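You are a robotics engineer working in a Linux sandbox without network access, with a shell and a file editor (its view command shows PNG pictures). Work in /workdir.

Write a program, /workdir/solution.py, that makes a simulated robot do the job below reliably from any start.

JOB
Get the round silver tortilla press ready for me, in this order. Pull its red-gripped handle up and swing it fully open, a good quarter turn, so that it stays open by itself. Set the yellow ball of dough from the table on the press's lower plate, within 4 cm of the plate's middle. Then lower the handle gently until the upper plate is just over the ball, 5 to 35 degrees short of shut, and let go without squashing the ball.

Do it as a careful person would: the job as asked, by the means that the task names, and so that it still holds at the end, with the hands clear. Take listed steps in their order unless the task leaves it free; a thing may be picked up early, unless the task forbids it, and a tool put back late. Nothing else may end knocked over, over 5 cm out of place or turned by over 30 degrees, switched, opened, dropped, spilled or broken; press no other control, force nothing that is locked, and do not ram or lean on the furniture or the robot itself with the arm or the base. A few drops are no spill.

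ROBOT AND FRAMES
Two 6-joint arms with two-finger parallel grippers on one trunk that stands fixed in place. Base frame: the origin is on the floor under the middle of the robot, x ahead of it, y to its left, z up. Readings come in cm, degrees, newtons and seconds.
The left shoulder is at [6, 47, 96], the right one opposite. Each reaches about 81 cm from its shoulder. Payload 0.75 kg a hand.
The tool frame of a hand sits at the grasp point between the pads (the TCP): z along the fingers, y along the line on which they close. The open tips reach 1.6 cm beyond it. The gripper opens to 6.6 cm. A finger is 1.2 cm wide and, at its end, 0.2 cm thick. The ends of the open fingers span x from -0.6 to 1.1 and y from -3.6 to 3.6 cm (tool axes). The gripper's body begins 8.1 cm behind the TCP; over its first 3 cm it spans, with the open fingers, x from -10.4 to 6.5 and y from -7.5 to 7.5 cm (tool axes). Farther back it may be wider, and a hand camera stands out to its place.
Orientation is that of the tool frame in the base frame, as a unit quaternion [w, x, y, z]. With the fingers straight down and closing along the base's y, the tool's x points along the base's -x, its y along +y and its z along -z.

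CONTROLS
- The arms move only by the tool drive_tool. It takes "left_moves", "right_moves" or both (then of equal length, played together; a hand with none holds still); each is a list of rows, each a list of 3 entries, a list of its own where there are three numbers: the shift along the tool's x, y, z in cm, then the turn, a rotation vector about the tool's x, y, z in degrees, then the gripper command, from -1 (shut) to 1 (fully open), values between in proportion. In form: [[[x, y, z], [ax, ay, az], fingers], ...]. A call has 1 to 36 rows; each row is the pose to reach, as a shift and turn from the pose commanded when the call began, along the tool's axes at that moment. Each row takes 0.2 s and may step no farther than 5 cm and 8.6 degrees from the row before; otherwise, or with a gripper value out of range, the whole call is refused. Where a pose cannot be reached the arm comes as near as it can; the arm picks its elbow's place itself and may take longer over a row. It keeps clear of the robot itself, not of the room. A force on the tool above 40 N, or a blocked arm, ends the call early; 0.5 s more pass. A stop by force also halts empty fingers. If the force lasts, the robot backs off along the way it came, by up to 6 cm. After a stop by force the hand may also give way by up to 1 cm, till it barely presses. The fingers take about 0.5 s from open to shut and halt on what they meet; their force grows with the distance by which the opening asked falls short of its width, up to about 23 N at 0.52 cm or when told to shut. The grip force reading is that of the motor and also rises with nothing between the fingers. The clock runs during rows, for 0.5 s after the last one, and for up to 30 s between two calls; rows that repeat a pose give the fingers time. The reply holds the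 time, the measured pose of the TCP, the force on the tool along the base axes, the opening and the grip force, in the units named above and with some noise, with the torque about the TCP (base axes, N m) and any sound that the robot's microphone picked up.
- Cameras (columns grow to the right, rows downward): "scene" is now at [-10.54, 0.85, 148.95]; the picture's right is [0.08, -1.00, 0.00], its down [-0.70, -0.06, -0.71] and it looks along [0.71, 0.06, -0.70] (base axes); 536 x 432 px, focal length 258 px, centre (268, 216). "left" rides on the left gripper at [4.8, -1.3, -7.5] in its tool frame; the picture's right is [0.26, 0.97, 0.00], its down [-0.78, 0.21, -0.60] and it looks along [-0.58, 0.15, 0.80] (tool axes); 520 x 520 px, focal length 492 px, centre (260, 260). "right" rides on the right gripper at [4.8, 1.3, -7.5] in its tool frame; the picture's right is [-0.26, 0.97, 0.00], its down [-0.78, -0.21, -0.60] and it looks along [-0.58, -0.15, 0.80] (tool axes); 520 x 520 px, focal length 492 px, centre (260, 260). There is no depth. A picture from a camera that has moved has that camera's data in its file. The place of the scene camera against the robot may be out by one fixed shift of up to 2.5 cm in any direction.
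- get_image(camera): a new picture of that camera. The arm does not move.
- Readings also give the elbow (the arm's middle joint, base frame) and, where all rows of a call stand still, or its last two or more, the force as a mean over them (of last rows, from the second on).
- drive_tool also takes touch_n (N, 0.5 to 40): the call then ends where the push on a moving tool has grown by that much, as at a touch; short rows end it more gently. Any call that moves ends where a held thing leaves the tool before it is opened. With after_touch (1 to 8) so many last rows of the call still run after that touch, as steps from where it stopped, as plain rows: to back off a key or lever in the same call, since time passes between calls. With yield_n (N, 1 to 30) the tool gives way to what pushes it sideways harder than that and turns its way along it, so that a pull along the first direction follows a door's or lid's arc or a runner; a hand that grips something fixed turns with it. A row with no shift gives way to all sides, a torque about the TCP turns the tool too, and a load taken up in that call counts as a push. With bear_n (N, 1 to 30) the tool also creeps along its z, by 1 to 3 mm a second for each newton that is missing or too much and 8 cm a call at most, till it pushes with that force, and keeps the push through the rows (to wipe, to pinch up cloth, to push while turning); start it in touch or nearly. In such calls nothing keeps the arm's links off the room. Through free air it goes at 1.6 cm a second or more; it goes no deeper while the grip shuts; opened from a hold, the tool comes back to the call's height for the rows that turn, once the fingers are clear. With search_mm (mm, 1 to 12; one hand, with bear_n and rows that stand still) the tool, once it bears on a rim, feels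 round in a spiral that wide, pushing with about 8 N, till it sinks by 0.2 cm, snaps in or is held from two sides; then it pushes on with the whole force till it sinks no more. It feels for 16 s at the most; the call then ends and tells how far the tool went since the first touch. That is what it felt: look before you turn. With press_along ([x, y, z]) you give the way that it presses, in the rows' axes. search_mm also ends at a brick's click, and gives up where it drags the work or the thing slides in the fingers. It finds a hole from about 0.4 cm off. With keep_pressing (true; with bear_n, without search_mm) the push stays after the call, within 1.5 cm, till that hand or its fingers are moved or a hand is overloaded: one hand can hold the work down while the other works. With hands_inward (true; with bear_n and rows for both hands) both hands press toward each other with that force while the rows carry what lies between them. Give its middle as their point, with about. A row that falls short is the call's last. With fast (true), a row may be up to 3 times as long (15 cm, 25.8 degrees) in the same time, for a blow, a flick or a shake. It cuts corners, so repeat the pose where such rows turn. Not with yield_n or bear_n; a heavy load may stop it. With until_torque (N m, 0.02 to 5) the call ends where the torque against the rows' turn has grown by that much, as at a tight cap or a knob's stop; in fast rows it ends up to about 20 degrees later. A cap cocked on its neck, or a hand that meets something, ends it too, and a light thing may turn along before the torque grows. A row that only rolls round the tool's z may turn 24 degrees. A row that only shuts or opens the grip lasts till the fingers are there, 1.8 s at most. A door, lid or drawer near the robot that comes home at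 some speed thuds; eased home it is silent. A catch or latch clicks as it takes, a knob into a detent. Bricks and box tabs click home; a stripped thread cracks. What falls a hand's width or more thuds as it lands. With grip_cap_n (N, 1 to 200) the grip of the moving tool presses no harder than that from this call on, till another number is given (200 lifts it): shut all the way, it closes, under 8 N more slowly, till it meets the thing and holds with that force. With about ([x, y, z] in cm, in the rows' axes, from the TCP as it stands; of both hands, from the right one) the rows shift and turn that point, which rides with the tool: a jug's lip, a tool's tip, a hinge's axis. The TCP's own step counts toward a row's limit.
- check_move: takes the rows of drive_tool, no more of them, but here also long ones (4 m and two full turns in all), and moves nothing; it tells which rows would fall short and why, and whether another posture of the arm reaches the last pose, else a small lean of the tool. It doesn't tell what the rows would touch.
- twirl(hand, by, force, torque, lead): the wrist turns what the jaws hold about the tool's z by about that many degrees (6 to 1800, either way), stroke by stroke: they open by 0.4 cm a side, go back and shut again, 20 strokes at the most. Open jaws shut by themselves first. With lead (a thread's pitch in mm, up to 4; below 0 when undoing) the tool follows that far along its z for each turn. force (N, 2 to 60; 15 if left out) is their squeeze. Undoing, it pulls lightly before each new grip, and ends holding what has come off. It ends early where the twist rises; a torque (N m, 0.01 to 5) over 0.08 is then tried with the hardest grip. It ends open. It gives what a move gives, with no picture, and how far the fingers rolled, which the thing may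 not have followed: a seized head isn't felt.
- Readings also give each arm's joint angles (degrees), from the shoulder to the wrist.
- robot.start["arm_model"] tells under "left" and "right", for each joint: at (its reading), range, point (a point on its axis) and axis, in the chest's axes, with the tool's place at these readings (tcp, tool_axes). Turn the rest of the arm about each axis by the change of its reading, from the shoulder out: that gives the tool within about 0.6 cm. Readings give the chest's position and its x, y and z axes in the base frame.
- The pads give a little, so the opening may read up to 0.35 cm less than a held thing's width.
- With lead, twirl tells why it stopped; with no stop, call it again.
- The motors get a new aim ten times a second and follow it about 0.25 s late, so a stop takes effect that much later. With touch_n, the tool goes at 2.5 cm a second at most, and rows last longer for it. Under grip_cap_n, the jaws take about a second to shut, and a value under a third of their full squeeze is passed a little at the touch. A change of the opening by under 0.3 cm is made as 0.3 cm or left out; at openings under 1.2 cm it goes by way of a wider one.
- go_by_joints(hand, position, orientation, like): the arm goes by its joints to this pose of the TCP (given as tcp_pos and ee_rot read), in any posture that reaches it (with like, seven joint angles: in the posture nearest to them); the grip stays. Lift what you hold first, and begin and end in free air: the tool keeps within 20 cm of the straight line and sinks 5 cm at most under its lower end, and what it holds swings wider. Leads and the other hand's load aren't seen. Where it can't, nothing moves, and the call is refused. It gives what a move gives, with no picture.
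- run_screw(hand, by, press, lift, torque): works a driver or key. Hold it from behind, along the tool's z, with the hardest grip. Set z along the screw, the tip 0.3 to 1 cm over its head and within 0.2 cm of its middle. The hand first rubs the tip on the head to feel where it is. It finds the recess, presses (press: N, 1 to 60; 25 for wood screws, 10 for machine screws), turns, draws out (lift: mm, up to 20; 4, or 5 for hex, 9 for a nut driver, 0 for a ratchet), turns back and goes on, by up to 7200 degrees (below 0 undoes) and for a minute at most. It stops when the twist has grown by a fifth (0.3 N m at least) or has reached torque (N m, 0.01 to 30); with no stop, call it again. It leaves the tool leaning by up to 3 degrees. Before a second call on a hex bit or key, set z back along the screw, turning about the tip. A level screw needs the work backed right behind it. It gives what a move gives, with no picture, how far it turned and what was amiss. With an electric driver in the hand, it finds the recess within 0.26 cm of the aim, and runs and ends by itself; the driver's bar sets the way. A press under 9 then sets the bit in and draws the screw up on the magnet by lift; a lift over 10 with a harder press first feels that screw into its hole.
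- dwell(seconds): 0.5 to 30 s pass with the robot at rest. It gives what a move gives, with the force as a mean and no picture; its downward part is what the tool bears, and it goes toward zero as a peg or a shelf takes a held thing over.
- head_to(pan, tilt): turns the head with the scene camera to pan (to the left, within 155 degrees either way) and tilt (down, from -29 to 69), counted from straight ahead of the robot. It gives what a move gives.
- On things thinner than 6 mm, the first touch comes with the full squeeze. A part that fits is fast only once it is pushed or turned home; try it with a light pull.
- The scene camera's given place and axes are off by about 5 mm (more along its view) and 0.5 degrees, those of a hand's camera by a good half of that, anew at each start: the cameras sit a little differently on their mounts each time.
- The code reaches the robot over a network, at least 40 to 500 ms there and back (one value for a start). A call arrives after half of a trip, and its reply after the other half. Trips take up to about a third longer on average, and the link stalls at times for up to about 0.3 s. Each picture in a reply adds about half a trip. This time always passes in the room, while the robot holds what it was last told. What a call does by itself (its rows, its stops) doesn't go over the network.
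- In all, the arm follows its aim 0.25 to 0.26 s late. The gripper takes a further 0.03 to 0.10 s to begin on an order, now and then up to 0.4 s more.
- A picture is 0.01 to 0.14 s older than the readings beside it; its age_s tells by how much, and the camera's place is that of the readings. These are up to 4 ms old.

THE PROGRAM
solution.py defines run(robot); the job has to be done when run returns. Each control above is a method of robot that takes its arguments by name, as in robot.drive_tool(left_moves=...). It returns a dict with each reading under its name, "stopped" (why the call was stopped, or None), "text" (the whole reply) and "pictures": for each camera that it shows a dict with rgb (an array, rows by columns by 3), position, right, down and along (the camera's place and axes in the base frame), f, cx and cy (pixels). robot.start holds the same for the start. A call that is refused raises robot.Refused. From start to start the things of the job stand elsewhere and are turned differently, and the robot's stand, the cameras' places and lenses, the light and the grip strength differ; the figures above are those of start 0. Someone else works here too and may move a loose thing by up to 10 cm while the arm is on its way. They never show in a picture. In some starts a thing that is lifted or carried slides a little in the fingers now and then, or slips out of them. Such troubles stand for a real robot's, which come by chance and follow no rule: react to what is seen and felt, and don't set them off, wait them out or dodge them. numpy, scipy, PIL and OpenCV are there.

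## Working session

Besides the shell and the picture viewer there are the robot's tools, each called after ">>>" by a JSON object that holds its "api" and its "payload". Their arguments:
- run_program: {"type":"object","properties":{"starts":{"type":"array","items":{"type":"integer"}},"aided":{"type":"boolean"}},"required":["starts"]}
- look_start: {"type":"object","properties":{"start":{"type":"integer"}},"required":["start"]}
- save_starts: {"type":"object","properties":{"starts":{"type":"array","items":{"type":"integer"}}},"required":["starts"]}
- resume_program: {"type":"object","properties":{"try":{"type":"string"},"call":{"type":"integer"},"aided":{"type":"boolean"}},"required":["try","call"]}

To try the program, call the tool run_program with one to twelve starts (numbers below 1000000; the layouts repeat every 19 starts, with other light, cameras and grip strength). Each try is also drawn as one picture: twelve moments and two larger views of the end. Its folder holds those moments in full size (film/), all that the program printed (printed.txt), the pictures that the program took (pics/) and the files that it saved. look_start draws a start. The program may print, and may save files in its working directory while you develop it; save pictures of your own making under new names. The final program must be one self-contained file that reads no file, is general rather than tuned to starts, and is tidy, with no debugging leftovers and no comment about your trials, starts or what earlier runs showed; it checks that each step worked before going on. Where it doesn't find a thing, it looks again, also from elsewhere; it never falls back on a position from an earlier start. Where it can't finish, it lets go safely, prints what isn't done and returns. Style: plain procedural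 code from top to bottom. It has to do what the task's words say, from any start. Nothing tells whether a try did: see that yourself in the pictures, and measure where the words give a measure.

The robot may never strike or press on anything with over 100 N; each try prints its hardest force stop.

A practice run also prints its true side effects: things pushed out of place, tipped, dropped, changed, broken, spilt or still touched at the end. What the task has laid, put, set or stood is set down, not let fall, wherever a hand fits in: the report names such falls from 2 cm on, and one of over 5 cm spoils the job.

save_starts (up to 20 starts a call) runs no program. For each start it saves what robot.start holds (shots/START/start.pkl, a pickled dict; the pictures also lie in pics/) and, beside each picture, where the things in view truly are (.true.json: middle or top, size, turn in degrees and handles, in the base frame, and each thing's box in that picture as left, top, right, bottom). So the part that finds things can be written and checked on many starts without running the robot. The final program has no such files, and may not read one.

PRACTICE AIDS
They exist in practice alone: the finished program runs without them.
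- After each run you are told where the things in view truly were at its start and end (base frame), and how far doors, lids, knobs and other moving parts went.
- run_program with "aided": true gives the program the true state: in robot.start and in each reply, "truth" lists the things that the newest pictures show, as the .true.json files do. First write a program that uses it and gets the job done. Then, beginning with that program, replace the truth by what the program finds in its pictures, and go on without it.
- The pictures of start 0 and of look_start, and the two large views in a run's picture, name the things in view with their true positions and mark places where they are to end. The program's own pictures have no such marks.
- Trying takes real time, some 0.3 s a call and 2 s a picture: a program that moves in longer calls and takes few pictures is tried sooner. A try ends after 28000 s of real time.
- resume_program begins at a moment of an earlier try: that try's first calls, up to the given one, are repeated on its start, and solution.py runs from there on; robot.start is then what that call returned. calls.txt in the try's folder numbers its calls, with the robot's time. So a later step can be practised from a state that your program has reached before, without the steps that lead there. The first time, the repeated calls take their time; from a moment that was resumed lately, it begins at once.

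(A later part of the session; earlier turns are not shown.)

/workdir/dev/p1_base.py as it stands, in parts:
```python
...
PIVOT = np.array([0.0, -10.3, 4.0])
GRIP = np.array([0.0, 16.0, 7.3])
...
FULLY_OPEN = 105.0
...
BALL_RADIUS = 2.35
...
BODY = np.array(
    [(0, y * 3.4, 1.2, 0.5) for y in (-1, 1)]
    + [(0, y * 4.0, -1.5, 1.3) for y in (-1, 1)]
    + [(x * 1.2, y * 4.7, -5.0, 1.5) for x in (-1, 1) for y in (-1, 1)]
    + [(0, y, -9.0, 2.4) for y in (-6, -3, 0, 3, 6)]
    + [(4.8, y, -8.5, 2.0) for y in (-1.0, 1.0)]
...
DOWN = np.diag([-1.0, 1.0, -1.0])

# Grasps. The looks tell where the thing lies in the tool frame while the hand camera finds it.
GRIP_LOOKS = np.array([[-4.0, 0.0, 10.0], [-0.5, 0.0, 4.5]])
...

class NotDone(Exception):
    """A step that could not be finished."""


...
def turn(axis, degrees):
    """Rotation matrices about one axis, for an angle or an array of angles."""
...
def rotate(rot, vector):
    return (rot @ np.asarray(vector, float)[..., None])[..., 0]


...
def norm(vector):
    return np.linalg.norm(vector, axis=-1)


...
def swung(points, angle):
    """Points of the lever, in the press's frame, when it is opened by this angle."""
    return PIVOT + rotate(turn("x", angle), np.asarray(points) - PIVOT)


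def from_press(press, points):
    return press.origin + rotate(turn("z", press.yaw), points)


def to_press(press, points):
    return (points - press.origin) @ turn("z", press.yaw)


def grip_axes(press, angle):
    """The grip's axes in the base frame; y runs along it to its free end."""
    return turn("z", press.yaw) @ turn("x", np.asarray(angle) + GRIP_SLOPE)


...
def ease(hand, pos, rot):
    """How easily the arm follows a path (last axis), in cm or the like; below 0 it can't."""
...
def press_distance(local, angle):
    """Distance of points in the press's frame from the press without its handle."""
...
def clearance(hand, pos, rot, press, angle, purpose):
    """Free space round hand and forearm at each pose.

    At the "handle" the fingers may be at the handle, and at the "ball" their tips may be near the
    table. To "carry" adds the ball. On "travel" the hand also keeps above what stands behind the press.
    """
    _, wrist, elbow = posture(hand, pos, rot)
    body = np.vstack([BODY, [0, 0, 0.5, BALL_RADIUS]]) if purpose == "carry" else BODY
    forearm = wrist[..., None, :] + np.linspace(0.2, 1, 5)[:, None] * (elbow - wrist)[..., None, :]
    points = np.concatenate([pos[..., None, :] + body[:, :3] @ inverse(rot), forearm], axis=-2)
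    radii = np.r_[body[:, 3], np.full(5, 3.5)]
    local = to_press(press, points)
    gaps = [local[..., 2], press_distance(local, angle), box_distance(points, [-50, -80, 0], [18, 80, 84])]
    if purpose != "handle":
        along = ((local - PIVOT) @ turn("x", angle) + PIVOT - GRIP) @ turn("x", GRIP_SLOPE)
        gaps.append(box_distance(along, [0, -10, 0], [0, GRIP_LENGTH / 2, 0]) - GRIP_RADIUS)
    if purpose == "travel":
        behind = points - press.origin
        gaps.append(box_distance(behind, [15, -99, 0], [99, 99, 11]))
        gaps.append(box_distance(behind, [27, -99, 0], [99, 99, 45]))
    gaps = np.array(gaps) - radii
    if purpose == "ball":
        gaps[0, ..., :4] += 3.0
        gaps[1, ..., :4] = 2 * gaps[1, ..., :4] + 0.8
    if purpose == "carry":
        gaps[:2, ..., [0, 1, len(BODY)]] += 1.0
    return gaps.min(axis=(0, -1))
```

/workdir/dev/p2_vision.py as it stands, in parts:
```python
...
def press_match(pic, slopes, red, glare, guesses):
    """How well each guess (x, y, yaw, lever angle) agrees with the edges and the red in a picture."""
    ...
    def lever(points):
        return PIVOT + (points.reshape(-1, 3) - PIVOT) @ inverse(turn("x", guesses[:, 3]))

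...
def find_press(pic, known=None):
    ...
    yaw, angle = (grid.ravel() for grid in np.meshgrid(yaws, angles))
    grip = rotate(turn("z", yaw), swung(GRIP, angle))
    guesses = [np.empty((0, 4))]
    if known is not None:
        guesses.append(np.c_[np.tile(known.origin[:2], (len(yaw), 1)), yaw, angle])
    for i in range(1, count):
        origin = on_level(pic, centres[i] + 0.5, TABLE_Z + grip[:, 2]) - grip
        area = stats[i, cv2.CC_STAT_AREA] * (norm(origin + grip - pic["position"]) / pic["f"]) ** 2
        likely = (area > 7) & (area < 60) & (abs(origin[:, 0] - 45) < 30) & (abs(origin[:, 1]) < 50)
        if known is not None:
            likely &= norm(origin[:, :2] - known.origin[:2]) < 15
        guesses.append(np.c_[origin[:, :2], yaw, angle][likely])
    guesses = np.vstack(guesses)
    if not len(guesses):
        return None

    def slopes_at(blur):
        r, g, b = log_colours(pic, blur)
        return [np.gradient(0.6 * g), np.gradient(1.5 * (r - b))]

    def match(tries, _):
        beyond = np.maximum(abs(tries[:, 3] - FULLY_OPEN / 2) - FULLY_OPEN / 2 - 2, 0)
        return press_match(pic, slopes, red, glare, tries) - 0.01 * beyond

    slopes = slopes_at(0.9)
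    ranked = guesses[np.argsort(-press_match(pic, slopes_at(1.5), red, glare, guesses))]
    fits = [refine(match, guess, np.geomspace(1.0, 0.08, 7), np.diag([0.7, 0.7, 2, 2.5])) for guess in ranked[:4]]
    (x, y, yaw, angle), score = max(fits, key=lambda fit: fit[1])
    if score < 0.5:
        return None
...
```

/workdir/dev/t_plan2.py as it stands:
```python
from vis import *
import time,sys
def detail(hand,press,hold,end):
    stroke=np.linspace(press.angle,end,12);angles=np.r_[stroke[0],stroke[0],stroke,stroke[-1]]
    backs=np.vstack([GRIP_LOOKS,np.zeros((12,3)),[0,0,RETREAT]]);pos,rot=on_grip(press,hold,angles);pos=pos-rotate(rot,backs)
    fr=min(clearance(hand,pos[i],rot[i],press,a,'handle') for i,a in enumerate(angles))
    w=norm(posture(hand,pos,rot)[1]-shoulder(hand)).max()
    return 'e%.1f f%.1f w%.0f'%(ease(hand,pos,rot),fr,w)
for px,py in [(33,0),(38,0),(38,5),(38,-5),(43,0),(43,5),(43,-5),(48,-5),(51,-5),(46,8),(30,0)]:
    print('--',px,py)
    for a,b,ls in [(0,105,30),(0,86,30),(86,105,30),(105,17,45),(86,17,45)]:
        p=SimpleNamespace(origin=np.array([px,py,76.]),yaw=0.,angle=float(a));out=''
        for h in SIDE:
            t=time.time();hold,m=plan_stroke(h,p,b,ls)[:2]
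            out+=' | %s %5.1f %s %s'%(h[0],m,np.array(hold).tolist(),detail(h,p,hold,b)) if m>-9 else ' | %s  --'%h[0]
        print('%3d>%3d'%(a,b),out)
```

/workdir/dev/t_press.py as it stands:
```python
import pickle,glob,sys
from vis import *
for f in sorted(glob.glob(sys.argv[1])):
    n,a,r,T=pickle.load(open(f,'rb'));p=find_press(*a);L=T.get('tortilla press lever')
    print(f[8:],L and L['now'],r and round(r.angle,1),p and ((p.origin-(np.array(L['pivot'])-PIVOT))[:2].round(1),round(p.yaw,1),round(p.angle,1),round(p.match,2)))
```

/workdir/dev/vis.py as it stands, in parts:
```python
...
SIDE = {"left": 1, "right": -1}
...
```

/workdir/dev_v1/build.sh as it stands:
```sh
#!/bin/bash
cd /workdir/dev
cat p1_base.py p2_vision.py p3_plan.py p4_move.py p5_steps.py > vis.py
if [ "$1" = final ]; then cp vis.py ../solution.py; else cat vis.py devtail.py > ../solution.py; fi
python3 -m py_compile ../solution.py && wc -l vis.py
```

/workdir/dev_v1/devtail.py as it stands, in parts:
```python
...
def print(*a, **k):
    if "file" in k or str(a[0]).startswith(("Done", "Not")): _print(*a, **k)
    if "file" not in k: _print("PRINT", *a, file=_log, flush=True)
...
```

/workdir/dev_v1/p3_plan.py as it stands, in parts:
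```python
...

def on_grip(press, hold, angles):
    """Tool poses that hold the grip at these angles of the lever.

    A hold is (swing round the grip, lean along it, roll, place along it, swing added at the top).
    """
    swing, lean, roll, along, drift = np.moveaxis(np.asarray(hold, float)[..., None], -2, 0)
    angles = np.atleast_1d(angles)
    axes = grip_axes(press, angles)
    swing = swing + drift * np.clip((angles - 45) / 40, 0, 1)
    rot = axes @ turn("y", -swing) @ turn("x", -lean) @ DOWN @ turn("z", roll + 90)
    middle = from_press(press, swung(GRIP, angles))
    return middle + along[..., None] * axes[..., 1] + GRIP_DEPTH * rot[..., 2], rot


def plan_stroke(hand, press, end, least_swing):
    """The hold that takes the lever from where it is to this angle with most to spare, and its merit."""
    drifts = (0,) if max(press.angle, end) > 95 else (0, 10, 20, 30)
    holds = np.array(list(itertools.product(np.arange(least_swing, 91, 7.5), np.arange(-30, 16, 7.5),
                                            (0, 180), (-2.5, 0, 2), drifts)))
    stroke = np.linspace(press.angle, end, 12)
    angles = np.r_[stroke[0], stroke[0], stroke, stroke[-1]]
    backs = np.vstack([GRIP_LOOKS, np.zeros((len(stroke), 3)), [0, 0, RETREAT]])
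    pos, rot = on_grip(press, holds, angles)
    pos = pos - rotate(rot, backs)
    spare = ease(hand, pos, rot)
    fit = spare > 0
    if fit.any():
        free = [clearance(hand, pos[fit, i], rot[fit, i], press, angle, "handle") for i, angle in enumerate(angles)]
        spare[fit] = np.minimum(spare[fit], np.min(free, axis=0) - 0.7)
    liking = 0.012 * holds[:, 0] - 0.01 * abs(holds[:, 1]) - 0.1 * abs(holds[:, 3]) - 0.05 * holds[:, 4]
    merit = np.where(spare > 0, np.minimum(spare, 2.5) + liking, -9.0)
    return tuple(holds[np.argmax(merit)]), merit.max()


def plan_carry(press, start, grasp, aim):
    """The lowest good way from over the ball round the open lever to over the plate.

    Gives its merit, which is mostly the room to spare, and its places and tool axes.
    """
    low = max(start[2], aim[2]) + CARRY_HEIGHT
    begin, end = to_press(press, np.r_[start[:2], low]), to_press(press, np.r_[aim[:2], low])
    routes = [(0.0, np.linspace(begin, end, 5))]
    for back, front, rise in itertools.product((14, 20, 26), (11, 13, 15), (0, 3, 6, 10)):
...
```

View /workdir/runs/011_start7/film.png

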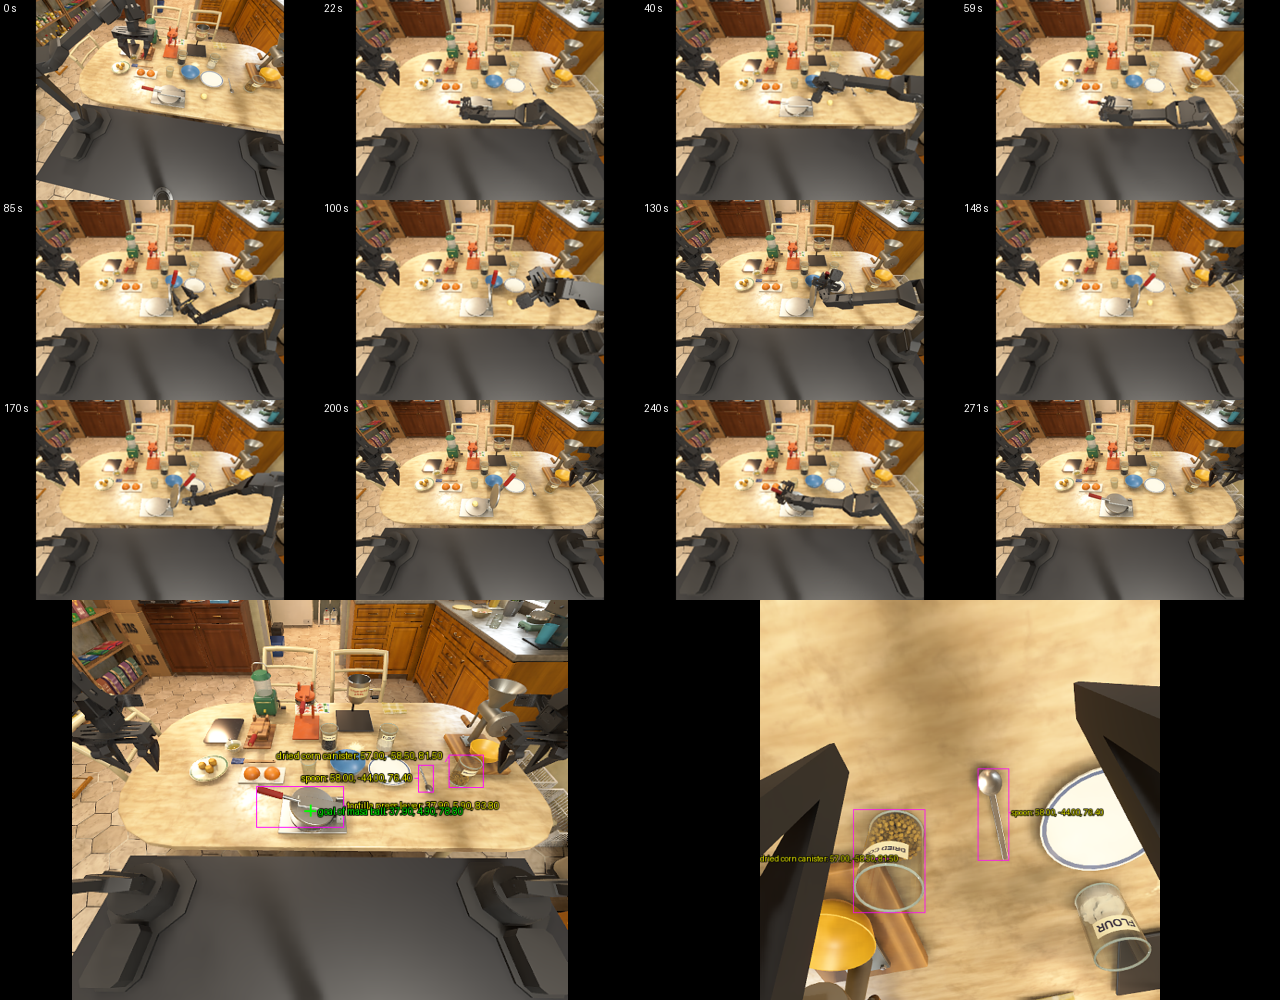

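```bash
cd /workdir/dev; python3 - <<'EOF'
s=open('p1_base.py').read()
a=s.index('# Grasps. The looks');b=s.index('class NotDone')
s=s[:a]+'''# Where a thing lies in the tool frame while the hand camera looks at it, and once it is held.
GRIP_LOOKS = np.array([[-4.0, 0.0, 10.0], [-0.5, 0.0, 4.5]])
GRIP_HELD = np.array([0.0, 0.0, -1.0])
BALL_LOOKS = np.array([[-5.0, 0.0, 12.0], [-1.0, 0.0, 5.5], [0.3, 0.0, 2.4]])
BALL_HELD = np.array([0.3, 0.0, 0.8])
TABLE_LOOK = np.array([-12.0, -2.5, 30.0])

BALL_SQUEEZE = 4.0
RETREAT = 7.0
SAG = np.array([0.1, 0.0, 0.7])
HEAD_VIEWS = [(0, 52), (-14, 46), (14, 58), (-25, 60), (0, 36), (28, 48), (0, 68)]
SEARCH_SPOTS = [(0, -19, 0), (0, -34, 0), (0, -2, 0), (-10, -20, 0), (10, -26, 0), (0, 12, 0)]


'''+s[b:]
s=s.replace("np.vstack([BODY, [0, 0, 0.5, BALL_RADIUS]])","np.vstack([BODY, [*BALL_HELD, BALL_RADIUS]])")
open('p1_base.py','w').write(s)

s=open('p2_vision.py').read()
s=s.replace("(abs(origin[:, 0] - 45) < 30) & (abs(origin[:, 1]) < 50)","(abs(origin[:, 0] - 42) < 22) & (abs(origin[:, 1]) < 25)")
s=s.replace('''        beyond = np.maximum(abs(tries[:, 3] - FULLY_OPEN / 2) - FULLY_OPEN / 2 - 2, 0)
        return press_match(pic, slopes, red, glare, tries) - 0.01 * beyond

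    slopes = slopes_at(0.9)
    ranked = guesses[np.argsort(-press_match(pic, slopes_at(1.5), red, glare, guesses))]
''','''        beyond = np.maximum(abs(tries[:, 3] - FULLY_OPEN / 2) - FULLY_OPEN / 2 - 2, 0)
        turned = 0 if known is None else np.maximum(abs(tries[:, 2] - known.yaw) - 2, 0)
        return press_match(pic, slopes, red, glare, tries) - 0.01 * beyond - 0.005 * turned

    slopes = slopes_at(1.5)
    ranked = guesses[np.argsort(-match(guesses, None))]
    slopes = slopes_at(0.9)
''')
open('p2_vision.py','w').write(s)

s=open('p3_plan.py').read()
a=s.index('def on_grip(');b=s.index('def plan_carry(')
s=s[:a]+'''def on_grip(press, hold, angles):
    """Tool poses that hold the grip at these angles of the lever.

    A hold is (swing round the grip, lean along it, roll, place along it, swing added at the top).
    """
    swing, lean, roll, along, drift = np.moveaxis(np.asarray(hold, float)[..., None], -2, 0)
    angles = np.atleast_1d(angles)
    axes = grip_axes(press, angles)
    swing = swing + drift * np.clip((angles - 45) / 40, 0, 1)
    rot = axes @ turn("y", -swing) @ turn("x", -lean) @ DOWN @ turn("z", roll + 90)
    middle = from_press(press, swung(GRIP, angles))
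    return middle + along[..., None] * axes[..., 1] - rotate(rot, GRIP_HELD), rot


def lever_angle(press, hold, pos):
    """The lever's angle when a hand that holds it is at this place."""
    angles = np.arange(-10, 120, 0.25)
    return angles[np.argmin(norm(on_grip(press, hold, angles)[0] - pos))]


def plan_stroke(hand, press, end, marks):
    """The merit of the hold that takes the lever to this angle with most to spare, and that hold.

    marks are (hold, bonus) pairs that favour or shun the holds like them. A stroke down needs a
    hold from the side, with one finger under the grip.
    """
    lowering = end < press.angle
    drifts = (0,) if max(press.angle, end) > 95 else (0, 10, 20, 30)
    holds = np.array(list(itertools.product(np.arange(45 if lowering else 15, 91, 7.5), np.arange(-25, 16, 5),
                                            (0, 180), (-2.7, -1.3, 0, 2), drifts)))
    stroke = np.linspace(press.angle, end, 12)
    angles = np.r_[stroke[0], stroke[0], stroke, stroke[-1]]
    backs = np.vstack([GRIP_LOOKS, np.zeros((len(stroke), 3)), [0, 0, RETREAT]])
    pos, rot = on_grip(press, holds, angles)
    pos = pos - rotate(rot, backs)
    spare = ease(hand, pos, rot)
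    fit = spare > 0
    if fit.any():
        free = [clearance(hand, pos[fit, i], rot[fit, i], press, angle, "handle") for i, angle in enumerate(angles)]
        spare[fit] = np.minimum(spare[fit], np.min(free, axis=0) - 1.4)
    liking = ((0.012 if lowering else 0.003) * holds[:, 0] - 0.01 * abs(holds[:, 1])
              - 0.07 * abs(holds[:, 3]) - 0.025 * holds[:, 4])
    for hold, bonus in marks:
        liking += bonus * (norm((holds - hold) / [16, 11, 90, 3, 60]) < 1)
    merit = np.where(spare > 0, np.minimum(spare, 2.0) + liking, -9.0)
    return merit.max(), tuple(holds[np.argmax(merit)])


def plan_carry(press, ball, grasp, place):
    """A low way for the held ball round the open lever to over a place.

    Gives its merit, which is mostly the room to spare, and the tool's places and axes.
    """
    low = ball[2] + 2.5
    begin = to_press(press, np.r_[ball[:2], low])
    end = to_press(press, np.r_[place[:2], max(low, place[2] + 1.8)])
    routes = [(0.0, np.linspace(begin, end, 5))]
    for back, front, rise in itertools.product((8, 14, 20, 26), (9, 11, 13, 15), (0, 2, 5, 9)):
        y = min(begin[1], PIVOT[1] - back)
        corners = [begin, [begin[0], y, begin[2]], [-front, y, begin[2] + rise],
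                   [-front, -3, end[2] + max(rise - 2, 0)], end]
        routes.append((0.12 * rise + 0.01 * back + 0.08 * (front - 9), corners))
    steps = np.linspace(0, 4, 17)

    def between(corners):
        return np.stack([np.interp(steps, range(5), c) for c in np.transpose(corners)], -1)

    turns = np.array([(0, 0, a, a, a + b) for a in range(-180, 181, 15) for b in (0, -25, 25)])
    rot, turning = turn("z", between(turns.T).T) @ grasp, 0.002 * abs(np.diff(turns)).sum(axis=1)
    best = (-9.0, None, None)
    for cost, corners in sorted(routes, key=lambda route: route[0]):
        if best[0] > 2.2 - cost:
            break
        pos = from_press(press, between(corners)) - rotate(rot, BALL_HELD)
        spare = np.minimum(ease("right", pos, rot), 2.5)
        fit = (spare > 0) & (spare - cost - turning > best[0])
        free = clearance("right", pos[fit], rot[fit], press, press.angle, "carry")
        spare[fit] = np.minimum(spare[fit], free.min(axis=1))
        merit = np.where(fit & (spare > 0), spare - cost - turning, -9.0)
        i = np.argmax(merit)
        if merit[i] > best[0]:
            best = (merit[i], pos[i], rot[i])
    return best


def plan_pick(press, ball, place):
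    """The merit of the best grasp of the ball by which it can be set at a place, and the tool's axes."""
    tilt, heading, roll = np.array(list(itertools.product((10, 22, 34, 46), range(0, 360, 15), (0, 180)))).T
    rot = turn("z", heading) @ turn("y", -tilt) @ DOWN @ turn("z", roll)
    backs = np.vstack([BALL_LOOKS, BALL_HELD])
    rots = np.broadcast_to(rot[:, None], (len(rot), len(backs), 3, 3))
    pos = ball - rotate(rots, backs)
    spare = np.minimum(ease("right", pos, rots), clearance("right", pos, rots, press, press.angle, "ball").min(axis=1))
    liking = 0.3 * np.cos(np.radians(heading)) - 0.02 * abs(tilt - 26)
    plans = [(-9.0, 0)]
    for kind in itertools.product(set(tilt), set(roll)):
        score = np.where((tilt == kind[0]) & (roll == kind[1]), np.minimum(spare, 2.5) + liking, -9)
        i = np.argmax(score)
        if spare[i] > 0 and score[i] + 2.5 > max(plans)[0]:
            carry, way, _ = plan_carry(press, ball, rot[i], place)
            if way is not None:
                plans.append((score[i] + carry, i))
    return max(plans)[0], rot[max(plans)[1]]


def plan_look(press, spot):
    """A pose of the right hand from which its camera has a free view of the table round a spot."""
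    tilt, heading = np.array(list(itertools.product(range(0, 41, 10), range(-60, 91, 15)))).T
    rot = turn("z", heading) @ turn("y", -tilt) @ DOWN
    pos = spot - rotate(rot, TABLE_LOOK)
    sight = to_press(press, np.linspace(pos, spot, 10)[:-2])
    spare = np.min([ease("right", pos[:, None], rot[:, None]), press_distance(sight, press.angle).min(axis=0) - 1,
                    clearance("right", pos, rot, press, press.angle, "travel") - 3], axis=0)
    best = np.argmax(np.minimum(spare, 3) - 0.02 * tilt - 0.01 * abs(heading))
    return pos[best], rot[best]
'''
open('p3_plan.py','w').write(s)
EOF
./build.sh; sed -i 's/hold,m=plan_stroke(h,p,b,ls)\[:2\]/m,hold=plan_stroke(h,p,b,[])/; s/(105,17,45),(86,17,45)/(105,17,45),(86,17,45)/' t_plan2.py; python3 t_plan2.py | grep -v "^ 86>105"; python3 t_press.py '../runs/011_start[18][9/]*find_press_0[012]*.pkl';python3 t_press.py '../runs/011_start8/find_press_0[012]*.pkl'
```

```text
1065 vis.py
-- 33 0
  0>105  | l  -- | r   0.0 [45.0, -15.0, 0.0, 0.0, 0.0] e0.1 f1.4 w58
  0> 86  | l  -- | r   0.4 [37.5, -10.0, 180.0, -1.3, 20.0] e0.9 f2.7 w58
105> 17  | l  -- | r   2.2 [67.5, 0.0, 0.0, 0.0, 0.0] e1.4 f3.6 w58
 86> 17  | l   2.0 [75.0, 10.0, 0.0, 0.0, 30.0] e3.0 f3.8 w57 | r   2.8 [67.5, -5.0, 180.0, 0.0, 0.0] e2.1 f3.4 w57
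-- 38 0
  0>105  | l  -- | r   1.0 [52.5, -15.0, 0.0, -1.3, 0.0] e1.1 f2.6 w58
  0> 86  | l  -- | r   1.1 [52.5, -15.0, 0.0, -1.3, 0.0] e1.4 f2.6 w58
105> 17  | l  -- | r   2.2 [67.5, 0.0, 0.0, -1.3, 0.0] e1.5 f3.1 w58
 86> 17  | l   2.1 [82.5, 10.0, 0.0, 0.0, 30.0] e3.9 f3.6 w56 | r   2.7 [60.0, -5.0, 0.0, 0.0, 0.0] e2.4 f3.6 w57
-- 38 5
  0>105  | l  -- | r  --
  0> 86  | l   0.3 [52.5, 5.0, 0.0, -1.3, 30.0] e1.0 f2.5 w59 | r  --
105> 17  | l  -- | r   2.0 [52.5, -10.0, 0.0, -2.7, 0.0] e1.7 f3.1 w58
 86> 17  | l   2.6 [82.5, 10.0, 0.0, 0.0, 10.0] e2.8 f3.9 w57 | r   2.0 [52.5, -10.0, 0.0, -2.7, 0.0] e1.7 f3.1 w58
-- 38 -5
  0>105  | l  -- | r   1.2 [15.0, -10.0, 0.0, -1.3, 0.0] e1.4 f3.7 w58
  0> 86  | l  -- | r   1.6 [15.0, -10.0, 180.0, -1.3, 0.0] e1.8 f3.7 w57
105> 17  | l  -- | r   2.8 [82.5, 5.0, 0.0, 0.0, 0.0] e2.0 f3.2 w58
 86> 17  | l   0.8 [90.0, 5.0, 0.0, 2.0, 30.0] e1.0 f2.1 w59 | r   2.9 [75.0, 0.0, 180.0, 0.0, 0.0] e3.0 f3.8 w55
-- 43 0
  0>105  | l  -- | r   0.0 [52.5, -20.0, 0.0, -1.3, 0.0] e0.2 f2.1 w58
  0> 86  | l  -0.5 [75.0, 5.0, 0.0, 2.0, 30.0] e0.6 f1.7 w59 | r   0.1 [52.5, -15.0, 0.0, -2.7, 0.0] e0.3 f1.9 w58
105> 17  | l  -- | r   2.0 [60.0, -10.0, 0.0, 0.0, 0.0] e1.4 f2.8 w58
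 86> 17  | l   2.3 [90.0, 10.0, 0.0, 0.0, 20.0] e1.8 f3.7 w58 | r   2.4 [60.0, -5.0, 0.0, -1.3, 0.0] e1.9 f3.2 w58
-- 43 5
  0>105  | l  -- | r  --
  0> 86  | l   0.8 [60.0, 0.0, 0.0, 2.0, 30.0] e1.6 f2.9 w58 | r  --
105> 17  | l  -- | r   1.3 [52.5, -15.0, 0.0, -2.7, 0.0] e1.0 f2.6 w59
 86> 17  | l   2.7 [90.0, 10.0, 0.0, 0.0, 10.0] e3.9 f3.8 w56 | r   1.5 [52.5, -15.0, 0.0, -2.7, 0.0] e1.2 f2.6 w59
-- 43 -5
  0>105  | l  -- | r   0.7 [15.0, -10.0, 180.0, -2.7, 0.0] e1.0 f2.9 w59
  0> 86  | l  -- | r   1.6 [15.0, -20.0, 180.0, -1.3, 0.0] e2.3 f3.3 w58
105> 17  | l  -- | r   2.6 [75.0, 10.0, 0.0, -2.7, 0.0] e2.3 f3.5 w57
 86> 17  | l   0.6 [90.0, 5.0, 0.0, -1.3, 30.0] e0.5 f1.8 w59 | r   2.9 [75.0, 0.0, 180.0, 0.0, 0.0] e2.6 f3.8 w57
-- 48 -5
  0>105  | l  -- | r   0.6 [22.5, -20.0, 0.0, -2.7, 0.0] e0.9 f2.8 w58
  0> 86  | l  -- | r   1.0 [22.5, -20.0, 0.0, -2.7, 0.0] e1.4 f2.8 w58
105> 17  | l  -- | r   2.0 [75.0, 0.0, 0.0, 0.0, 0.0] e1.1 f2.8 w59
 86> 17  | l  -- | r   2.6 [67.5, 5.0, 0.0, -2.7, 0.0] e2.5 f3.4 w57
-- 51 -5
  0>105  | l  -- | r   0.2 [22.5, -25.0, 180.0, -2.7, 0.0] e0.7 f2.0 w59
  0> 86  | l  -- | r   0.2 [22.5, -25.0, 180.0, -2.7, 0.0] e0.8 f2.0 w59
105> 17  | l  -- | r   1.6 [75.0, 0.0, 0.0, -1.3, 0.0] e0.9 f2.2 w59
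 86> 17  | l  -- | r   2.2 [67.5, 0.0, 0.0, -1.3, 0.0] e1.4 f3.1 w58
-- 46 8
  0>105  | l  -- | r  --
  0> 86  | l   1.0 [67.5, 5.0, 0.0, 2.0, 20.0] e2.0 f2.9 w58 | r  --
105> 17  | l  -- | r  --
 86> 17  | l   3.0 [90.0, 10.0, 0.0, 0.0, 0.0] e2.8 f4.0 w57 | r  --
-- 30 0
  0>105  | l  -- | r  --
  0> 86  | l  -- | r  -0.4 [30.0, -5.0, 180.0, -1.3, 20.0] e0.4 f1.6 w59
105> 17  | l  -- | r   2.2 [67.5, 0.0, 0.0, 0.0, 0.0] e1.6 f2.8 w58
 86> 17  | l   1.9 [75.0, 10.0, 0.0, 2.0, 30.0] e2.6 f3.3 w57 | r   2.7 [60.0, 0.0, 0.0, 0.0, 0.0] e2.5 f3.7 w57
011_start8/find_press_003.pkl -0.0 0.0 (array([2.3, 1.6]), np.float64(1.2), 0.0, np.float64(0.91))
011_start8/find_press_016.pkl 80.3 82.0 (array([1.4, 1.4]), np.float64(3.5), np.float64(81.9), np.float64(0.53))
011_start8/find_press_018.pkl 83.4 84.6 None
011_start8/find_press_025.pkl 83.8 84.7 (array([1.4, 1.3]), np.float64(1.0), np.float64(84.8), np.float64(0.83))
```

```bash
cd /workdir/dev; cat > t_plan4.py <<'EOF'
from vis import *
import vis,sys
np.set_printoptions(suppress=True,linewidth=200,precision=1)
def on_grip2(press, hold, angles,end):
    swing, lean, roll, along, drift = np.moveaxis(np.asarray(hold, float)[..., None], -2, 0)
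    axes = grip_axes(press, angles)
    swing = swing + drift * np.clip((angles - 20) / (end-20), 0, 1)
    rot = axes @ turn("y", -swing) @ turn("x", -lean) @ DOWN @ turn("z", roll + 90)
    middle = from_press(press, swung(GRIP, angles))
    return middle + along[..., None] * axes[..., 1] - rotate(rot, GRIP_HELD), rot
for px,py in [(30,0),(33,0),(38,0),(38,5),(38,-5),(43,0),(46,0),(43,5),(43,-5),(48,-5),(51,-5),(46,8),(43,-8)]:
  p=SimpleNamespace(origin=np.array([px,py,76.]),yaw=0.,angle=0.)
  for hand in SIDE:
    out=''
    for end in (86,105):
     for dr in (0,30,50,70):
      h=np.array(list(itertools.product(np.arange(15,76,7.5),np.arange(-25,26,5),(0,180),(-2.7,-1.3,0,2),(dr,))))
      angles=np.r_[0,0,np.linspace(0,end,12),end];backs=np.vstack([GRIP_LOOKS,np.zeros((12,3)),[0,0,7]])
      pos,rot=on_grip2(p,h,angles,end);pos=pos-rotate(rot,backs)
      e=ease(hand,pos,rot);k=e>0
      if not k.any(): out+='|%d/%d --'%(end,dr);continue
      h,pos,rot,e=h[k],pos[k],rot[k],e[k]
      f=np.min([clearance(hand,pos[:,i],rot[:,i],p,a,'handle') for i,a in enumerate(angles)],0)
      m=np.minimum(e,f-1.4);i=m.argmax();out+='|%d/%d %.1f (%d,%d,%d)'%(end,dr,m[i],*h[i,:3])
    print(px,py,hand[0],out)
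EOF
python3 t_plan4.py
```

```text
30 0 l |86/0 --|86/30 -3.5 (60,-10,0)|86/50 -1.3 (45,20,0)|86/70 0.8 (30,10,0)|105/0 --|105/30 -4.0 (75,-25,0)|105/50 -3.8 (60,-10,0)|105/70 -1.7 (52,-10,0)
30 0 r |86/0 -1.2 (45,-25,0)|86/30 0.7 (22,-5,180)|86/50 0.4 (30,-15,180)|86/70 0.4 (30,-15,180)|105/0 -1.5 (45,-15,0)|105/30 -0.8 (37,-25,0)|105/50 -0.7 (37,-15,180)|105/70 0.4 (30,-15,180)
33 0 l |86/0 --|86/30 -2.4 (60,-15,0)|86/50 0.7 (45,5,0)|86/70 1.9 (37,5,0)|105/0 --|105/30 -4.0 (75,-25,0)|105/50 -2.9 (67,-10,0)|105/70 -1.3 (52,-5,0)
33 0 r |86/0 0.1 (15,-15,180)|86/30 1.3 (37,-20,180)|86/50 0.7 (37,-20,180)|86/70 0.5 (30,-20,180)|105/0 0.0 (45,-15,0)|105/30 -0.5 (37,-15,0)|105/50 0.1 (37,-5,180)|105/70 0.5 (30,-20,180)
38 0 l |86/0 --|86/30 -0.0 (75,25,0)|86/50 1.3 (52,10,0)|86/70 1.9 (37,5,0)|105/0 --|105/30 --|105/50 -2.7 (75,0,0)|105/70 -0.7 (60,0,0)
38 0 r |86/0 1.2 (52,-15,0)|86/30 0.4 (45,-25,180)|86/50 0.0 (37,-25,180)|86/70 -0.2 (37,-25,180)|105/0 1.1 (52,-15,0)|105/30 -1.5 (45,-15,0)|105/50 -0.1 (45,-25,180)|105/70 -0.2 (37,-25,180)
38 5 l |86/0 -2.7 (75,-25,0)|86/30 1.1 (60,20,0)|86/50 1.8 (45,5,0)|86/70 2.4 (22,5,0)|105/0 --|105/30 -2.7 (75,0,0)|105/50 0.2 (60,5,0)|105/70 1.2 (52,10,0)
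38 5 r |86/0 -0.6 (52,-25,0)|86/30 -1.3 (37,-25,180)|86/50 -3.0 (37,-25,180)|86/70 -3.4 (37,-25,180)|105/0 -2.4 (52,-25,0)|105/30 -2.9 (52,-25,0)|105/50 -3.4 (45,-25,180)|105/70 -3.4 (37,-25,180)
38 -5 l |86/0 --|86/30 --|86/50 -0.3 (75,25,0)|86/70 1.5 (52,5,0)|105/0 --|105/30 --|105/50 --|105/70 -4.0 (75,-25,0)
38 -5 r |86/0 1.8 (15,-10,180)|86/30 1.9 (45,-10,180)|86/50 1.9 (45,-10,180)|86/70 1.9 (45,-10,180)|105/0 1.4 (15,-10,0)|105/30 0.1 (60,-5,0)|105/50 1.2 (52,0,180)|105/70 1.9 (45,-10,180)
43 0 l |86/0 --|86/30 0.3 (75,5,0)|86/50 1.7 (60,5,0)|86/70 1.8 (45,5,0)|105/0 --|105/30 --|105/50 -3.5 (75,-10,0)|105/70 -1.3 (75,0,0)
43 0 r |86/0 0.4 (15,-25,0)|86/30 -0.6 (37,-15,180)|86/50 -1.9 (45,-25,180)|86/70 -2.0 (45,-25,180)|105/0 0.2 (52,-20,0)|105/30 -2.2 (45,-25,0)|105/50 -1.9 (52,-25,180)|105/70 -2.0 (45,-25,180)
46 0 l |86/0 --|86/30 0.1 (75,0,0)|86/50 1.5 (67,10,0)|86/70 1.8 (45,5,0)|105/0 --|105/30 --|105/50 --|105/70 -3.6 (67,-10,0)
46 0 r |86/0 -0.3 (60,-20,0)|86/30 -1.7 (45,-25,180)|86/50 -3.0 (45,-25,180)|86/70 -3.2 (60,-25,180)|105/0 -0.3 (60,-20,0)|105/30 -2.7 (52,-25,0)|105/50 -3.1 (52,-25,180)|105/70 -3.2 (60,-25,180)
43 5 l |86/0 --|86/30 1.5 (60,0,0)|86/50 1.8 (45,5,0)|86/70 2.3 (22,0,180)|105/0 --|105/30 -2.4 (75,-5,0)|105/50 0.3 (67,5,0)|105/70 1.2 (67,0,0)
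43 5 r |86/0 --|86/30 --|86/50 --|86/70 --|105/0 --|105/30 --|105/50 --|105/70 --
43 -5 l |86/0 --|86/30 --|86/50 0.3 (75,5,0)|86/70 1.5 (67,5,0)|105/0 --|105/30 --|105/50 --|105/70 --
43 -5 r |86/0 1.9 (15,-20,180)|86/30 1.6 (45,-15,180)|86/50 1.3 (45,-15,180)|86/70 1.2 (45,-15,180)|105/0 1.0 (15,-10,180)|105/30 0.4 (67,-15,180)|105/50 1.2 (52,-15,180)|105/70 1.2 (45,-15,180)
48 -5 l |86/0 --|86/30 --|86/50 -1.3 (75,0,0)|86/70 0.4 (67,5,0)|105/0 --|105/30 --|105/50 --|105/70 --
48 -5 r |86/0 1.4 (22,-20,0)|86/30 0.5 (52,-20,180)|86/50 0.5 (52,-20,180)|86/70 0.4 (45,-20,180)|105/0 0.9 (22,-20,0)|105/30 -0.5 (67,-15,180)|105/50 0.5 (52,-20,180)|105/70 0.4 (52,-20,180)
51 -5 l |86/0 --|86/30 --|86/50 --|86/70 -3.0 (67,-10,0)|105/0 --|105/30 --|105/50 --|105/70 --
51 -5 r |86/0 0.6 (22,-25,180)|86/30 -0.7 (45,-15,180)|86/50 -1.2 (52,-20,180)|86/70 -1.4 (45,-20,180)|105/0 0.6 (22,-25,180)|105/30 -2.5 (52,-15,0)|105/50 -1.2 (52,-20,180)|105/70 -1.4 (60,-20,180)
46 8 l |86/0 -1.0 (75,-15,0)|86/30 1.7 (60,5,0)|86/50 1.9 (37,5,0)|86/70 2.5 (22,-5,180)|105/0 --|105/30 -0.6 (75,5,0)|105/50 1.1 (67,5,0)|105/70 1.5 (67,5,0)
46 8 r |86/0 --|86/30 --|86/50 --|86/70 --|105/0 --|105/30 --|105/50 --|105/70 --
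43 -8 l |86/0 --|86/30 --|86/50 --|86/70 0.3 (67,5,0)|105/0 --|105/30 --|105/50 --|105/70 --
43 -8 r |86/0 2.7 (15,-25,180)|86/30 1.9 (45,-10,180)|86/50 1.9 (45,-10,180)|86/70 1.9 (45,-10,180)|105/0 2.1 (15,-10,180)|105/30 1.2 (15,-10,180)|105/50 1.8 (52,-5,180)|105/70 1.9 (45,-10,180)
```

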